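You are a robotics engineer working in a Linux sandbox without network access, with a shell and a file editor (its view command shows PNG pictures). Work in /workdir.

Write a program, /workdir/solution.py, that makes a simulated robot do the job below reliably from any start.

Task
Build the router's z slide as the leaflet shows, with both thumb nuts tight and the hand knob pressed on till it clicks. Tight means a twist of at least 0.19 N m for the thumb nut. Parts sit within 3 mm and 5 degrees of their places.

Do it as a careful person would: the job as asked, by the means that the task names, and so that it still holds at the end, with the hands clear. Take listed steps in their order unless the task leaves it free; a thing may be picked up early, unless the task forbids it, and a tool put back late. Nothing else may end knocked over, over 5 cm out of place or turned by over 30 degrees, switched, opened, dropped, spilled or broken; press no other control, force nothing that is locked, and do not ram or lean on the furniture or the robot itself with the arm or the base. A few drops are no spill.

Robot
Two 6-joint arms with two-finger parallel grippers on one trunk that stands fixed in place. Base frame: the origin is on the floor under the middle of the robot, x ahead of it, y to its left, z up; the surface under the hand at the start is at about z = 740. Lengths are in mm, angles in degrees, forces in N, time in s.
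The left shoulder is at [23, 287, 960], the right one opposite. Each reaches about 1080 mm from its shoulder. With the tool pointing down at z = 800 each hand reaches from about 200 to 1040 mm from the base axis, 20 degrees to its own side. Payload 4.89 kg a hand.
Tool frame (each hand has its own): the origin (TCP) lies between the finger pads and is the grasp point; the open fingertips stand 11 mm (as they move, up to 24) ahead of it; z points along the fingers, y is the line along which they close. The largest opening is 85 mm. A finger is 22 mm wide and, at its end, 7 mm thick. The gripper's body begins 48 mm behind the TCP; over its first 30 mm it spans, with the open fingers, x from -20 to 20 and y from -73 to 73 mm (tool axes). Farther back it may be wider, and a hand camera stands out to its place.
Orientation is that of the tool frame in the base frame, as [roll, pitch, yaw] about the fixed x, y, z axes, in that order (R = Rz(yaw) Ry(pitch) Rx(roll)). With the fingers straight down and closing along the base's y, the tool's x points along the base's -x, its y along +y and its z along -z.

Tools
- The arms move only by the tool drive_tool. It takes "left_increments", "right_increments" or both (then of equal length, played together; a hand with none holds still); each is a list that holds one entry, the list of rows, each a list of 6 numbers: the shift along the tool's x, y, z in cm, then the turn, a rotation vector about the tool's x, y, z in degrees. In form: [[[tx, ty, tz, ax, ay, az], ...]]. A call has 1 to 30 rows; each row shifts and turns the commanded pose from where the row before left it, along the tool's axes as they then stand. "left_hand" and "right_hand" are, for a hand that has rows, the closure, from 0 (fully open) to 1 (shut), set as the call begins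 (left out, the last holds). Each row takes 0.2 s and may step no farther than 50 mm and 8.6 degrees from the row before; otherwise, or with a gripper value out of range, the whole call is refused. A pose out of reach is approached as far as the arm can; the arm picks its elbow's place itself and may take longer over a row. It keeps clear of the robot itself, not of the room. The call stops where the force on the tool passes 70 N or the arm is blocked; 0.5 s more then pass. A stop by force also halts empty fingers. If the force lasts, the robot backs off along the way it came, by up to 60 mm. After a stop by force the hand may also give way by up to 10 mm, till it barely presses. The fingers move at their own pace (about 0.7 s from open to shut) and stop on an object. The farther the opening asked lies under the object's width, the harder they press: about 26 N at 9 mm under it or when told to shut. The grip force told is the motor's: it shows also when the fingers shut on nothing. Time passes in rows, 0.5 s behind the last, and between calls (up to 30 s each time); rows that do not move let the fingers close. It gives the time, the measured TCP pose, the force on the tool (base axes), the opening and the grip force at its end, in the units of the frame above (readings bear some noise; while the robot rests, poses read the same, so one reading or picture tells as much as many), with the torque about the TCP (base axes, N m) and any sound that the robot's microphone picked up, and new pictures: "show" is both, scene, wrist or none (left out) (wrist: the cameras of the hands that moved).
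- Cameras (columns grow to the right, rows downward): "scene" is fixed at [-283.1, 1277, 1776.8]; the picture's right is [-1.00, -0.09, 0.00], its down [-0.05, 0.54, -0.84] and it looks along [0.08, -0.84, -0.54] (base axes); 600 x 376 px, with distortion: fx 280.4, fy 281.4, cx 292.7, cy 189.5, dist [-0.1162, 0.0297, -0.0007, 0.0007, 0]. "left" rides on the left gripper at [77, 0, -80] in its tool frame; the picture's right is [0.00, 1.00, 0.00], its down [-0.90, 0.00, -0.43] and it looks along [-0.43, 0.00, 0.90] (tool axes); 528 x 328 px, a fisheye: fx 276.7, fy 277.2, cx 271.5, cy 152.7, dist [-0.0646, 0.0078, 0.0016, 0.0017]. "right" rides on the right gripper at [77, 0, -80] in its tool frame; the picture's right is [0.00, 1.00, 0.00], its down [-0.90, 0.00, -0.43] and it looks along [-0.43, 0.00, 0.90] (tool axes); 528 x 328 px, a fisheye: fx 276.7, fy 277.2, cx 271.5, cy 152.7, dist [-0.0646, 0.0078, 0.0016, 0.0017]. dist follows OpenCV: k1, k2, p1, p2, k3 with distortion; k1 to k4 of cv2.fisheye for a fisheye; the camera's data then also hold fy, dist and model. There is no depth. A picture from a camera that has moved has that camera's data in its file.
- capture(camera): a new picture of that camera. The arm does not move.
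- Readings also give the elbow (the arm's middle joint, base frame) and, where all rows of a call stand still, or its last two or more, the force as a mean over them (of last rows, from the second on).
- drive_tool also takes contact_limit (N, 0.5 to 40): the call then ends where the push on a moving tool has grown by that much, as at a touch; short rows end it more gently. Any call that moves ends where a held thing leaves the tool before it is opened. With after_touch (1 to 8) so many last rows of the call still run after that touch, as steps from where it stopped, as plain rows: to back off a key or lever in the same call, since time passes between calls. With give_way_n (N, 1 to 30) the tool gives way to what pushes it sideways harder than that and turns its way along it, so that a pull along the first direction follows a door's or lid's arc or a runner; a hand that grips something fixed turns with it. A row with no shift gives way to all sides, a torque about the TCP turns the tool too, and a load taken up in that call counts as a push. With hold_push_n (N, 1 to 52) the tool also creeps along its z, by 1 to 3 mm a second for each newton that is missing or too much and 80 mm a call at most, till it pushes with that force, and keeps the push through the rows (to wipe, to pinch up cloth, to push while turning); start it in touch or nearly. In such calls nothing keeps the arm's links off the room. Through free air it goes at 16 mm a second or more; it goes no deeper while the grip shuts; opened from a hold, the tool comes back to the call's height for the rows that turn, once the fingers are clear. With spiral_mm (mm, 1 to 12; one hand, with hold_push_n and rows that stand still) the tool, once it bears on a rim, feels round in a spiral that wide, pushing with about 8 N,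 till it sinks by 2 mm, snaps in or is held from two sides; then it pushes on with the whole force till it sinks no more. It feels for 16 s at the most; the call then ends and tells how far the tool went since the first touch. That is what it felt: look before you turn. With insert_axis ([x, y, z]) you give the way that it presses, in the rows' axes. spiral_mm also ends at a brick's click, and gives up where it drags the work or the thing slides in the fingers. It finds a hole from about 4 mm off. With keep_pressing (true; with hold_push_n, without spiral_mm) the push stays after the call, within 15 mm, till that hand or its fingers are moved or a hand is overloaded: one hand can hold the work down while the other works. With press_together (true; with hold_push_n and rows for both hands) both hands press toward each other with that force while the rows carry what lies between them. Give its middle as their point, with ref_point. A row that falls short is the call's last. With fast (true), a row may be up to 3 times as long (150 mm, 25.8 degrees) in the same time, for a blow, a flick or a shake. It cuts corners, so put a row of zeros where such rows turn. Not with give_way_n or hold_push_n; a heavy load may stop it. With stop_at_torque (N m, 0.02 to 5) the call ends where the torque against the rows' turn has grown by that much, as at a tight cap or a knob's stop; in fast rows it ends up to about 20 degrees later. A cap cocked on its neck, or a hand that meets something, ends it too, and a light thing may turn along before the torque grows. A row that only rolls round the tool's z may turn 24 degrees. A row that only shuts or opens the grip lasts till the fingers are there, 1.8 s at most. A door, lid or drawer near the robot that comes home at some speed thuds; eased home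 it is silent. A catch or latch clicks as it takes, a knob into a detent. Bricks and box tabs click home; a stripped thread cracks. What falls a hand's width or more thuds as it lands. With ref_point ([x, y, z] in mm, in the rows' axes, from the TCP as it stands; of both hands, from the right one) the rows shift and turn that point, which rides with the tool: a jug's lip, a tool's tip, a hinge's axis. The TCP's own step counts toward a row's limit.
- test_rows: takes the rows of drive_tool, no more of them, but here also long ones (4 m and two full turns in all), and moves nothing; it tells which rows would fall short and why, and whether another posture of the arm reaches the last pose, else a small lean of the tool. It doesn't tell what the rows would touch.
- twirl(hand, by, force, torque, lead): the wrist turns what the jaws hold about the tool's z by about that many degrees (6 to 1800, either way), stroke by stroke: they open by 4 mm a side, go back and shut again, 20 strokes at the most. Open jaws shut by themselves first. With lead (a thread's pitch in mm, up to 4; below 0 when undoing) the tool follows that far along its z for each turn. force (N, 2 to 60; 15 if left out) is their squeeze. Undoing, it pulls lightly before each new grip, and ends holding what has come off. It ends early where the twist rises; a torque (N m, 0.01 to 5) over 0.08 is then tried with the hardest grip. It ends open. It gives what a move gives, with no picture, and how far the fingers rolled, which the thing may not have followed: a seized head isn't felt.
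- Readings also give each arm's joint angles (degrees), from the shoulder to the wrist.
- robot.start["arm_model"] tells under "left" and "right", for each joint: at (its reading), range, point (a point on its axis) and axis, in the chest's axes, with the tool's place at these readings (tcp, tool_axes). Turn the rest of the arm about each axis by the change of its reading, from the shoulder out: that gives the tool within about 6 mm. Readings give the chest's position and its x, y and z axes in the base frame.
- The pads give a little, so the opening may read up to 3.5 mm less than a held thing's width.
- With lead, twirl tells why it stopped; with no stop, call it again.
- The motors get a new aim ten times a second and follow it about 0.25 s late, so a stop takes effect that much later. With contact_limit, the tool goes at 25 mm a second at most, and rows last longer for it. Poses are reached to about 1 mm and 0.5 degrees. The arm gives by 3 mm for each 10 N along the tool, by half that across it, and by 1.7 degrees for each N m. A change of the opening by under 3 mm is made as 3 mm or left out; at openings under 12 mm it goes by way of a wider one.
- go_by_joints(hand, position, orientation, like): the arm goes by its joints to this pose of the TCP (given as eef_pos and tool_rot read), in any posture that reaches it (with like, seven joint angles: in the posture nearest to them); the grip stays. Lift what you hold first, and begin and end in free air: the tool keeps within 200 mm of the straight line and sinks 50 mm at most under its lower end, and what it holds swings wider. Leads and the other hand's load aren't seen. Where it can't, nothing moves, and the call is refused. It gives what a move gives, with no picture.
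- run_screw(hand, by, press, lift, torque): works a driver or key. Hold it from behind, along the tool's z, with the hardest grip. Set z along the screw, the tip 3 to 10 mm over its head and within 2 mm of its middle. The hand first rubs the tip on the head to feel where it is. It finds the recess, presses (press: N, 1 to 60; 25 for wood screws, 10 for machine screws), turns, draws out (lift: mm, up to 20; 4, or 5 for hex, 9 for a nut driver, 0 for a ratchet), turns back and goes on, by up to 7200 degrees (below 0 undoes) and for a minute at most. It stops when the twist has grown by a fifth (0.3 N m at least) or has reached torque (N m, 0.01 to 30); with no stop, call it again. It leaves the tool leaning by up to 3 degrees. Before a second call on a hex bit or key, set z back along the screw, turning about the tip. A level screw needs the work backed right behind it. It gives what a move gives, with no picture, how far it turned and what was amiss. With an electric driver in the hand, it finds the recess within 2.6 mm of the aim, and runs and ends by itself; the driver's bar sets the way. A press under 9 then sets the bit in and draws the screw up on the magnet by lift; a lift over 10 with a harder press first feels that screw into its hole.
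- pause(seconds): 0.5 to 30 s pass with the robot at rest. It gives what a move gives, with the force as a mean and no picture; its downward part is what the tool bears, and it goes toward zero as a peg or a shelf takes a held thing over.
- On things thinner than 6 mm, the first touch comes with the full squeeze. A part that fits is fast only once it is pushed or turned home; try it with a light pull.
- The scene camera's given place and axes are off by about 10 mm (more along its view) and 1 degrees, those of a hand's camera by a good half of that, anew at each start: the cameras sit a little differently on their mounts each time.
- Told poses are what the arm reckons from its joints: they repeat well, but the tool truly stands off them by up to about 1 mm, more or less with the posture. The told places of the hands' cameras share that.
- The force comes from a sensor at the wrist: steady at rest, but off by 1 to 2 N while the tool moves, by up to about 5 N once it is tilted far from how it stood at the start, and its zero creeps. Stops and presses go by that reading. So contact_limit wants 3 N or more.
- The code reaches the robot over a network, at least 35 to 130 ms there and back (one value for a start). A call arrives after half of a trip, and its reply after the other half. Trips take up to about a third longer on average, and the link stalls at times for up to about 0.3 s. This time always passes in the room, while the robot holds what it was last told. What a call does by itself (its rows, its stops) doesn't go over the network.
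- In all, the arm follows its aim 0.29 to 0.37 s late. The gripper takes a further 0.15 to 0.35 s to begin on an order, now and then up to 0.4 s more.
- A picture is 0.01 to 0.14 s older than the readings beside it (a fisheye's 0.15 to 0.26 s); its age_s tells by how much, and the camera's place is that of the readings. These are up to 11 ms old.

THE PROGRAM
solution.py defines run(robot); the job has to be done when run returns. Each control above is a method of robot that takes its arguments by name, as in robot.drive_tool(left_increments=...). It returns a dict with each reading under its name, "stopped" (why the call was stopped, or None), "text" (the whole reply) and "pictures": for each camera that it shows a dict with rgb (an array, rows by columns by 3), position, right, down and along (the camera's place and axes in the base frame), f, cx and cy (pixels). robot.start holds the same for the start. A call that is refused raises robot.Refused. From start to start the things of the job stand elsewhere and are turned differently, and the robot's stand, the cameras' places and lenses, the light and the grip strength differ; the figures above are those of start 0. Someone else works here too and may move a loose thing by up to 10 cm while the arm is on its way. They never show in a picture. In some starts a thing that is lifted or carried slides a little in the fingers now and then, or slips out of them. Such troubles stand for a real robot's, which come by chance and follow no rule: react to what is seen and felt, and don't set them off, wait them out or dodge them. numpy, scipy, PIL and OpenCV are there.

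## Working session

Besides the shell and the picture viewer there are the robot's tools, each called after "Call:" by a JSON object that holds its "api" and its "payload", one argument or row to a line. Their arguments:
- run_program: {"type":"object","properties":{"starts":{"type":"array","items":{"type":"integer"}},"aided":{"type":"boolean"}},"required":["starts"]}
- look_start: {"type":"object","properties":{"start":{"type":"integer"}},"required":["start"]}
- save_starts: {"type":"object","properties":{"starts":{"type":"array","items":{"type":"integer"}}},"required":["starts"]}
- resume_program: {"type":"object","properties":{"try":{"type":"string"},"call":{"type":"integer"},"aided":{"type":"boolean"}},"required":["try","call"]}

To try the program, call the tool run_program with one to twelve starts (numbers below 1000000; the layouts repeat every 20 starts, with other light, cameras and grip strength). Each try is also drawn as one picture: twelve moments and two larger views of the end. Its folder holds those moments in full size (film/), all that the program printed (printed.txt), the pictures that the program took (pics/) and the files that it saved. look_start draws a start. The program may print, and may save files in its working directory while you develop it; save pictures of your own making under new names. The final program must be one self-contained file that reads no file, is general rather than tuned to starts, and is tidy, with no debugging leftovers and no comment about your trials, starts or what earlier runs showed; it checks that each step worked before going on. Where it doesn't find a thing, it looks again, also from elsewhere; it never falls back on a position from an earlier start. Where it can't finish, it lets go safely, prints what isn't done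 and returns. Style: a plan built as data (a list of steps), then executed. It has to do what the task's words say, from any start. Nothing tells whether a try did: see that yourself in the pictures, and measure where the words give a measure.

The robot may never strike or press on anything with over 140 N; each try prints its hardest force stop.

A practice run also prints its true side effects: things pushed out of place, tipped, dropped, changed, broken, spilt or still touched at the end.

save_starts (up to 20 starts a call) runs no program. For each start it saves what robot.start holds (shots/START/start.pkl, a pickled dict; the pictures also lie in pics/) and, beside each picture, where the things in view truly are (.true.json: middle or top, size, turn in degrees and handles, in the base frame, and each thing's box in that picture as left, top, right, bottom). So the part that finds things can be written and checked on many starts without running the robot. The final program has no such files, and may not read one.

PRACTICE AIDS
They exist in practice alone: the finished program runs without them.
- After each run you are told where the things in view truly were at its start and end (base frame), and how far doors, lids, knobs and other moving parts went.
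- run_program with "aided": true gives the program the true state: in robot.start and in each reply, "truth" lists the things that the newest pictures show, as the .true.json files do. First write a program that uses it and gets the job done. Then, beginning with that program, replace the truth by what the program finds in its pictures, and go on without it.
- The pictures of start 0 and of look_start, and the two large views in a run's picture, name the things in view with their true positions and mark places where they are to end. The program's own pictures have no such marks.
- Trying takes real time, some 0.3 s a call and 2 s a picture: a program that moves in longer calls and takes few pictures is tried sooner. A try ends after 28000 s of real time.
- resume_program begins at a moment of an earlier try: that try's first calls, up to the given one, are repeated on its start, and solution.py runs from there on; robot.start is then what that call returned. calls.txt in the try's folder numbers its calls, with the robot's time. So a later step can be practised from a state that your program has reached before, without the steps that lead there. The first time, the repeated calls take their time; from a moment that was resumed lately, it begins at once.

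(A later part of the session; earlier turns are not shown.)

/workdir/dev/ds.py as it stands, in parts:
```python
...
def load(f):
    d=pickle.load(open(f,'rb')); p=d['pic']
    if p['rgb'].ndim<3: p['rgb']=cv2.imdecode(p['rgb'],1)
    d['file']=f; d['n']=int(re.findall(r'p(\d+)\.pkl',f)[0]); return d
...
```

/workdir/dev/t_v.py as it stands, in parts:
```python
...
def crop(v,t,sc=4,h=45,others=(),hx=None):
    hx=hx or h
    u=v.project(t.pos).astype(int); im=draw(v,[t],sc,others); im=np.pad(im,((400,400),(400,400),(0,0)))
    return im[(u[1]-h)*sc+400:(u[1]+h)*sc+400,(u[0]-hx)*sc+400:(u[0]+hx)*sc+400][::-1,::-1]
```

View /workdir/runs/052_start178/film.png

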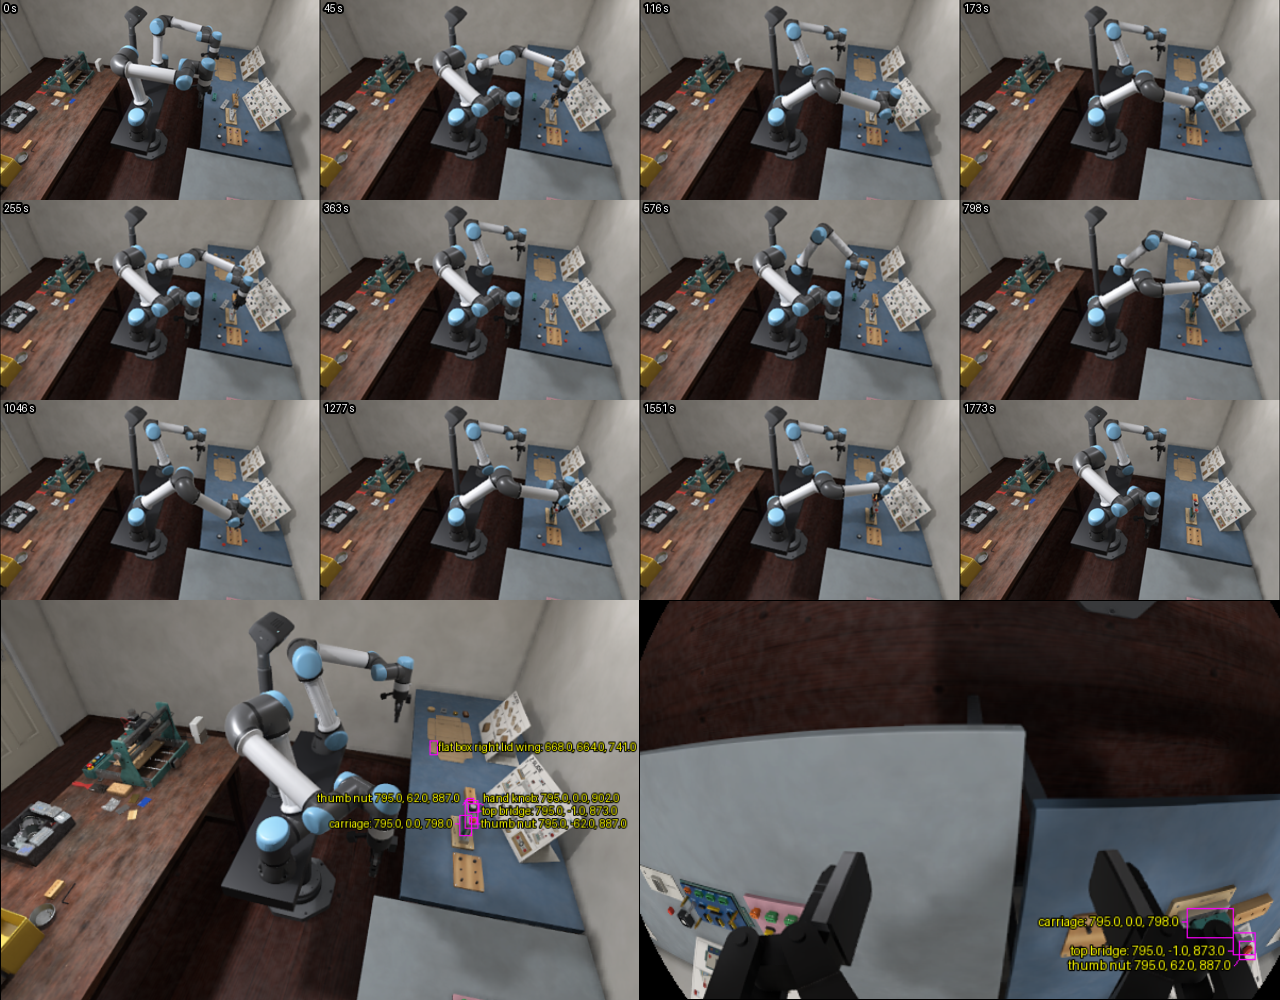

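```bash
cd /workdir; cp solution.py old/final_2.py; for n in 170 171 172 173 174 175 176 177 178 179; do d=runs/052_start$n; echo "== $n: $(cat $d/printed.txt | tr '\n' '|')"; done; ls runs/052_start178 runs/052_start178/film; ls runs/052_start178/pics | tail -8; tail -5 runs/052_start178/calls.txt | cut -c1-300; grep -c twirl runs/052_start17*/calls.txt
```

```text
== 170: The z slide is built.|
== 171: The z slide is built.|
== 172: second buffer: stopped in row 6 (right hand): the held thing left the tool|The z slide is built.|
== 173: second buffer: stopped in row 2 (left hand): the held thing left the tool|The z slide is built.|
== 174: carriage: the jaws do not hold the carriage|The z slide is built.|
== 175: The z slide is built.|
== 176: first thumb nut: stopped in row 7 (right hand): the held thing left the tool|The z slide is built.|
== 177: first bush: stopped in row 7 (right hand): the held thing left the tool|The z slide is built.|
== 178: The z slide is built.|
== 179: The z slide is built.|
runs/052_start178:
calls.txt
film
film.png
pics
printed.txt
solution.py

runs/052_start178/film:
00_0s.png
01_45s.png
02_116s.png
03_173s.png
04_255s.png
05_363s.png
06_576s.png
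07_798s.png
08_1046s.png
09_1277s.png
10_1551s.png
11_1773s.png
617_right.json
617_right.png
626_left.json
626_left.png
627_right.json
627_right.png
639_right.json
639_right.png
579 1762.8 s drive_tool
580 1764.1 s drive_tool
581 1767.2 s drive_tool
582 1767.3 s capture
583 1773.3 s drive_tool
runs/052_start170/calls.txt:6
runs/052_start171/calls.txt:6
runs/052_start172/calls.txt:6
runs/052_start173/calls.txt:6
runs/052_start174/calls.txt:6
runs/052_start175/calls.txt:6
runs/052_start176/calls.txt:6
runs/052_start177/calls.txt:6
runs/052_start178/calls.txt:6
runs/052_start179/calls.txt:6
```

```bash
cd /workdir; python3 - <<'E'
from PIL import Image, ImageDraw
import glob,os
W=Image.new('RGB',(5*330,2*400))
for i,n in enumerate(range(170,180)):
    fs=sorted(glob.glob(f'runs/052_start{n}/pics/*_left.png')+glob.glob(f'runs/052_start{n}/pics/*_right.png'),key=lambda f:int(os.path.basename(f).split('_')[0]))
    im=Image.open(fs[-1]).convert('RGB').crop((165,70,375,325)).resize((330,400),Image.LANCZOS)
    ImageDraw.Draw(im).text((4,4),str(n),fill='yellow')
    W.paste(im,((i%5)*330,(i//5)*400))
W.save('v/final_ends.png')
E
```

```text
(no output)
```

View /workdir/v/final_ends.png

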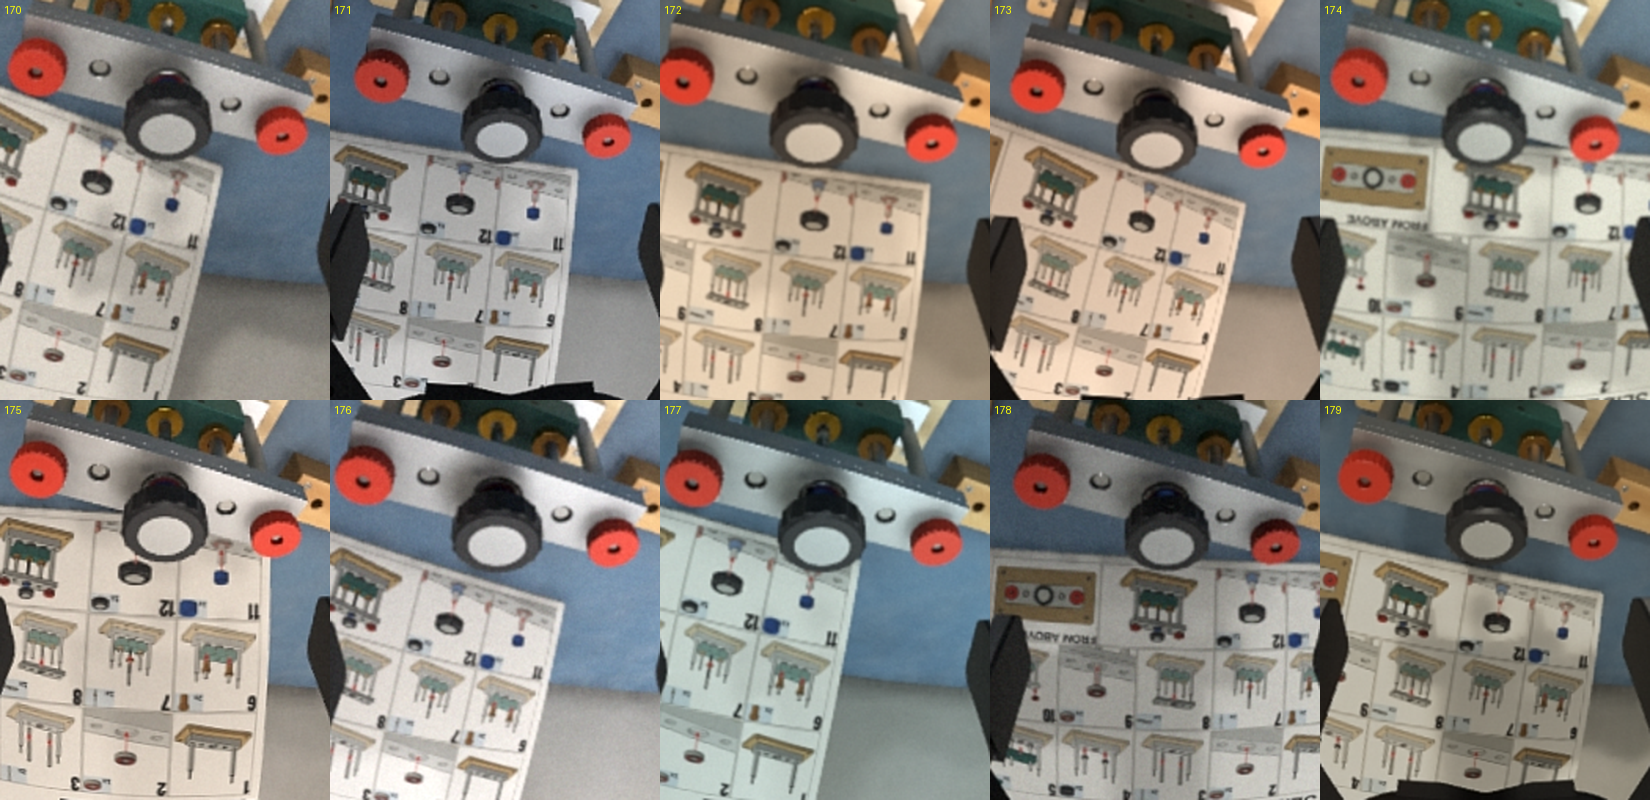

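```bash
cd /workdir; python3 - <<'E'
from PIL import Image, ImageDraw
import glob,os,json,numpy as np
B={170:(845,100),171:(745,50),172:(595,0),173:(745,0),174:(695,100),175:(745,100),176:(695,0),177:(695,50),178:(795,0),179:(745,50)}
W=Image.new('RGB',(5*330,2*260))
for i,(n,(bx,by)) in enumerate(B.items()):
    fs=sorted(glob.glob(f'runs/052_start{n}/pics/*_left.json')+glob.glob(f'runs/052_start{n}/pics/*_right.json'),key=lambda f:int(os.path.basename(f).split('_')[0]))
    hit=[]
    for f in fs:
        j=json.load(open(f))
        if 'position' not in j: continue
        p,a=np.array(j['position']),np.array(j['along'])
        d=np.array([bx,by+34,779.])-p
        if np.linalg.norm(d-(d@a)*a)<6 and 180<d@a<360: hit.append(f)
    print(n,[os.path.basename(h) for h in hit])
    if hit:
        im=Image.open(hit[-1].replace('.json','.png')).convert('RGB').crop((135,70,365,251)).resize((330,260),Image.LANCZOS)
        ImageDraw.Draw(im).text((4,4),str(n),fill='yellow')
        W.paste(im,((i%5)*330,(i//5)*260))
W.save('v/final_buffers.png')
E
cmp solution.py runs/052_start179/solution.py && echo "solution.py is the file that ran"; grep -nE "open\(|truth|pickle|imwrite|\.save\(|sleep" solution.py
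```

```text
170 ['283_left.json', '305_left.json']
171 ['248_left.json']
172 ['238_left.json', '241_left.json', '244_left.json', '294_right.json', '320_left.json']
173 ['262_left.json', '265_left.json', '268_left.json', '320_left.json', '484_left.json']
174 ['249_left.json', '320_left.json']
175 ['306_left.json', '328_left.json']
176 ['244_right.json', '269_left.json']
177 ['248_left.json', '269_left.json', '618_right.json']
178 ['278_left.json']
179 ['249_left.json']
solution.py is the file that ran
```

View /workdir/v/final_buffers.png

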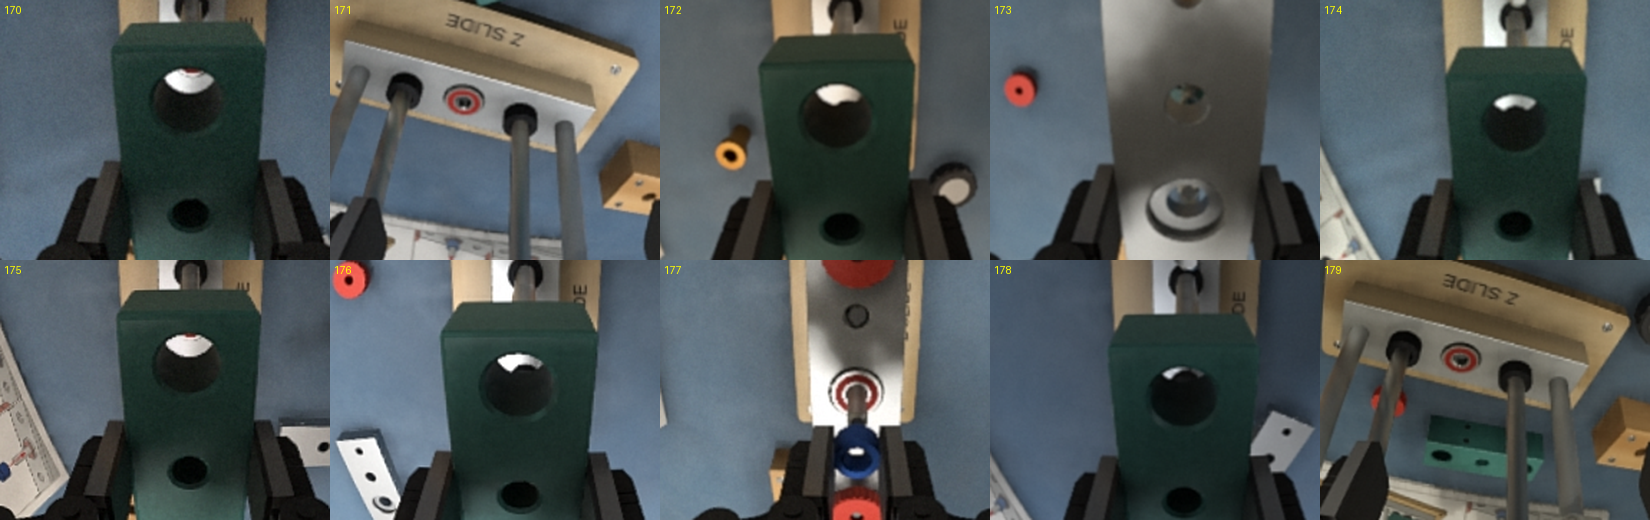

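```bash
cd /workdir; python3 - <<'E'
from PIL import Image, ImageDraw
import glob,os,json,numpy as np
B={170:(845,100),171:(745,50),172:(595,0),173:(745,0),174:(695,100),175:(745,100),176:(695,0),177:(695,50),178:(795,0),179:(745,50)}
W=Image.new('RGB',(5*330,2*260))
for i,(n,(bx,by)) in enumerate(B.items()):
    fs=sorted(glob.glob(f'runs/052_start{n}/pics/*_left.json')+glob.glob(f'runs/052_start{n}/pics/*_right.json'),key=lambda f:int(os.path.basename(f).split('_')[0]))
    hit=[]
    for f in fs:
        j=json.load(open(f))
        if 'position' not in j: continue
        p,a=np.array(j['position']),np.array(j['along'])
        d=np.array([bx,by+34,779.])-p
        if np.linalg.norm(d-(d@a)*a)<6 and 180<d@a<360 and a[2]>-0.88 and a[0]>0.3: hit.append(f)
    print(n,[os.path.basename(h) for h in hit])
    if hit:
        im=Image.open(hit[-1].replace('.json','.png')).convert('RGB').crop((135,70,365,251)).resize((330,260),Image.LANCZOS)
        ImageDraw.Draw(im).text((4,4),str(n),fill='yellow')
        W.paste(im,((i%5)*330,(i//5)*260))
W.save('v/final_buffers2.png')
E
```

```text
170 ['283_left.json']
171 ['248_left.json']
172 ['238_left.json', '241_left.json', '244_left.json', '294_right.json']
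173 ['262_left.json', '265_left.json', '268_left.json', '320_left.json']
174 ['249_left.json']
175 ['306_left.json']
176 ['244_right.json']
177 ['248_left.json']
178 []
179 ['249_left.json']
```

View /workdir/v/final_buffers2.png

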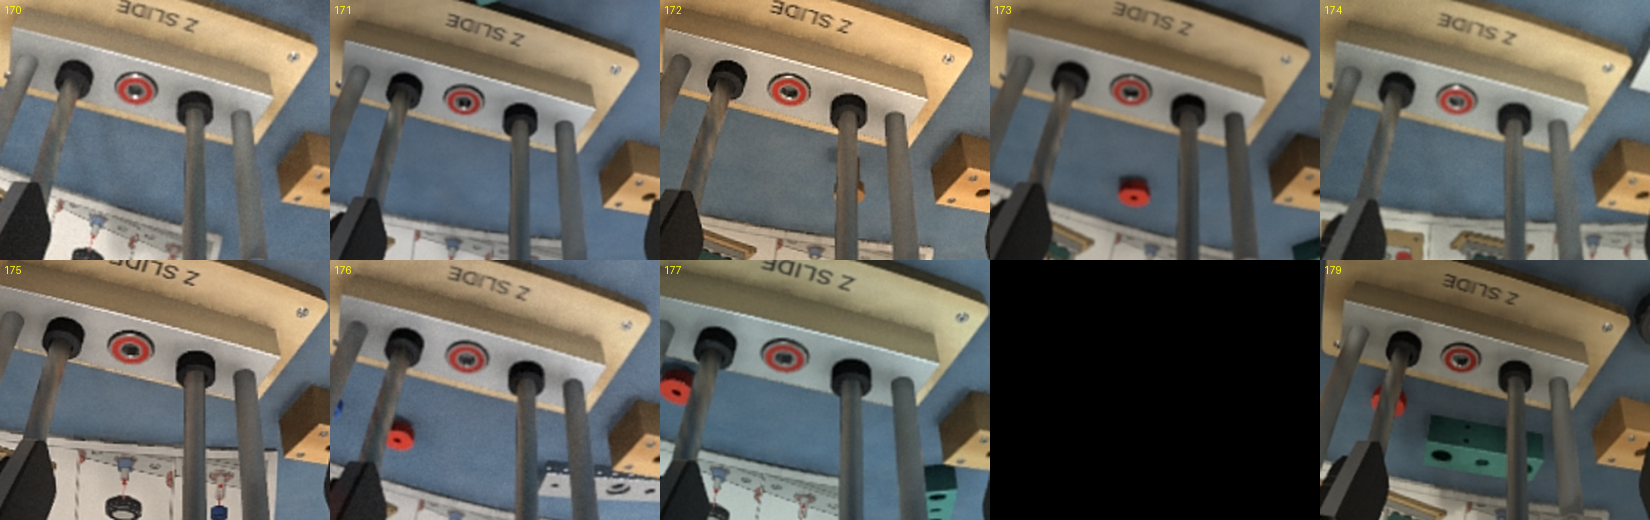

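```bash
cd /workdir; python3 - <<'E'
from PIL import Image, ImageDraw
import glob,os
fs=sorted(glob.glob('runs/052_start178/pics/*_left.png')+glob.glob('runs/052_start178/pics/*_right.png'),key=lambda f:int(os.path.basename(f).split('_')[0]))
fs=[f for f in fs if 240<int(os.path.basename(f).split('_')[0])<270][:6]
W=Image.new('RGB',(3*528,2*328))
for i,f in enumerate(fs):
    im=Image.open(f).convert('RGB'); ImageDraw.Draw(im).text((40,30),os.path.basename(f),fill='yellow'); W.paste(im,((i%3)*528,(i//3)*328))
W.save('v/final_178.png')
E
```

```text
(no output)
```

View /workdir/v/final_178.png

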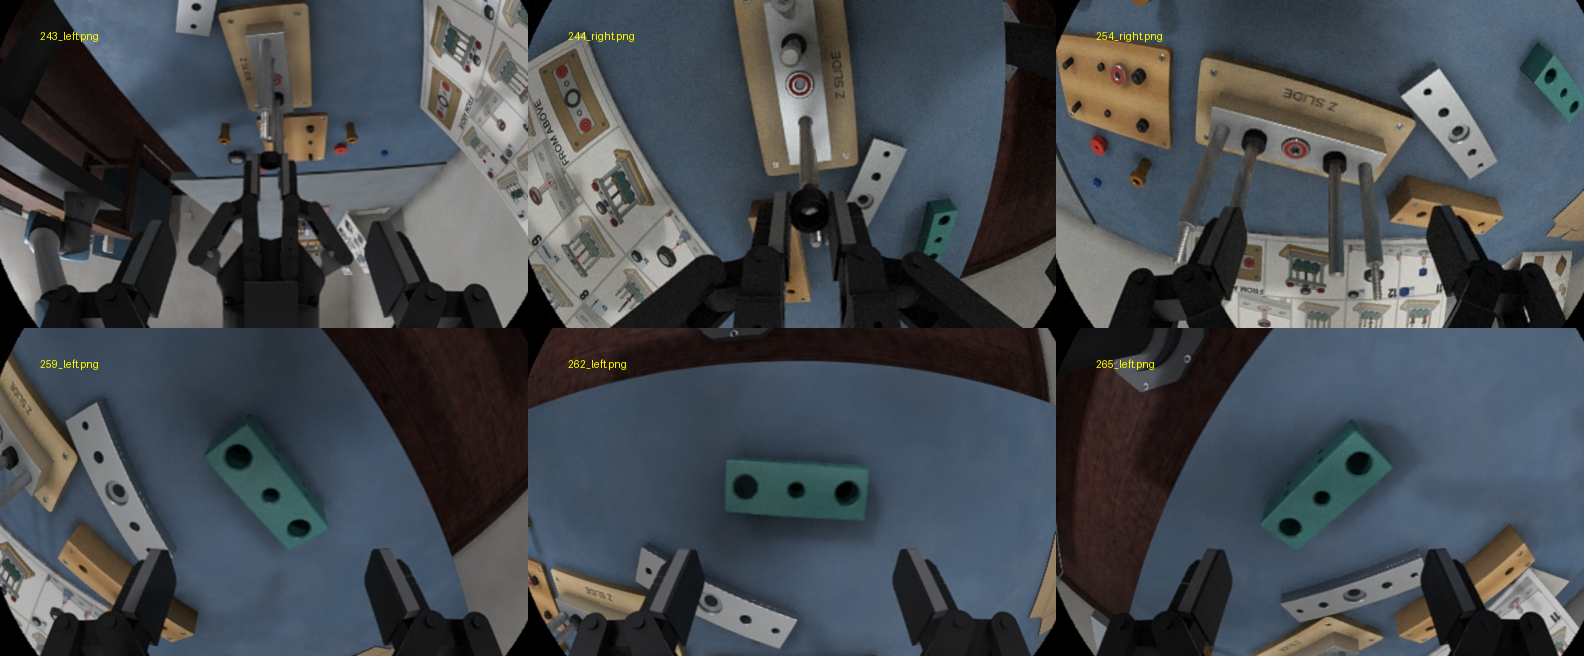

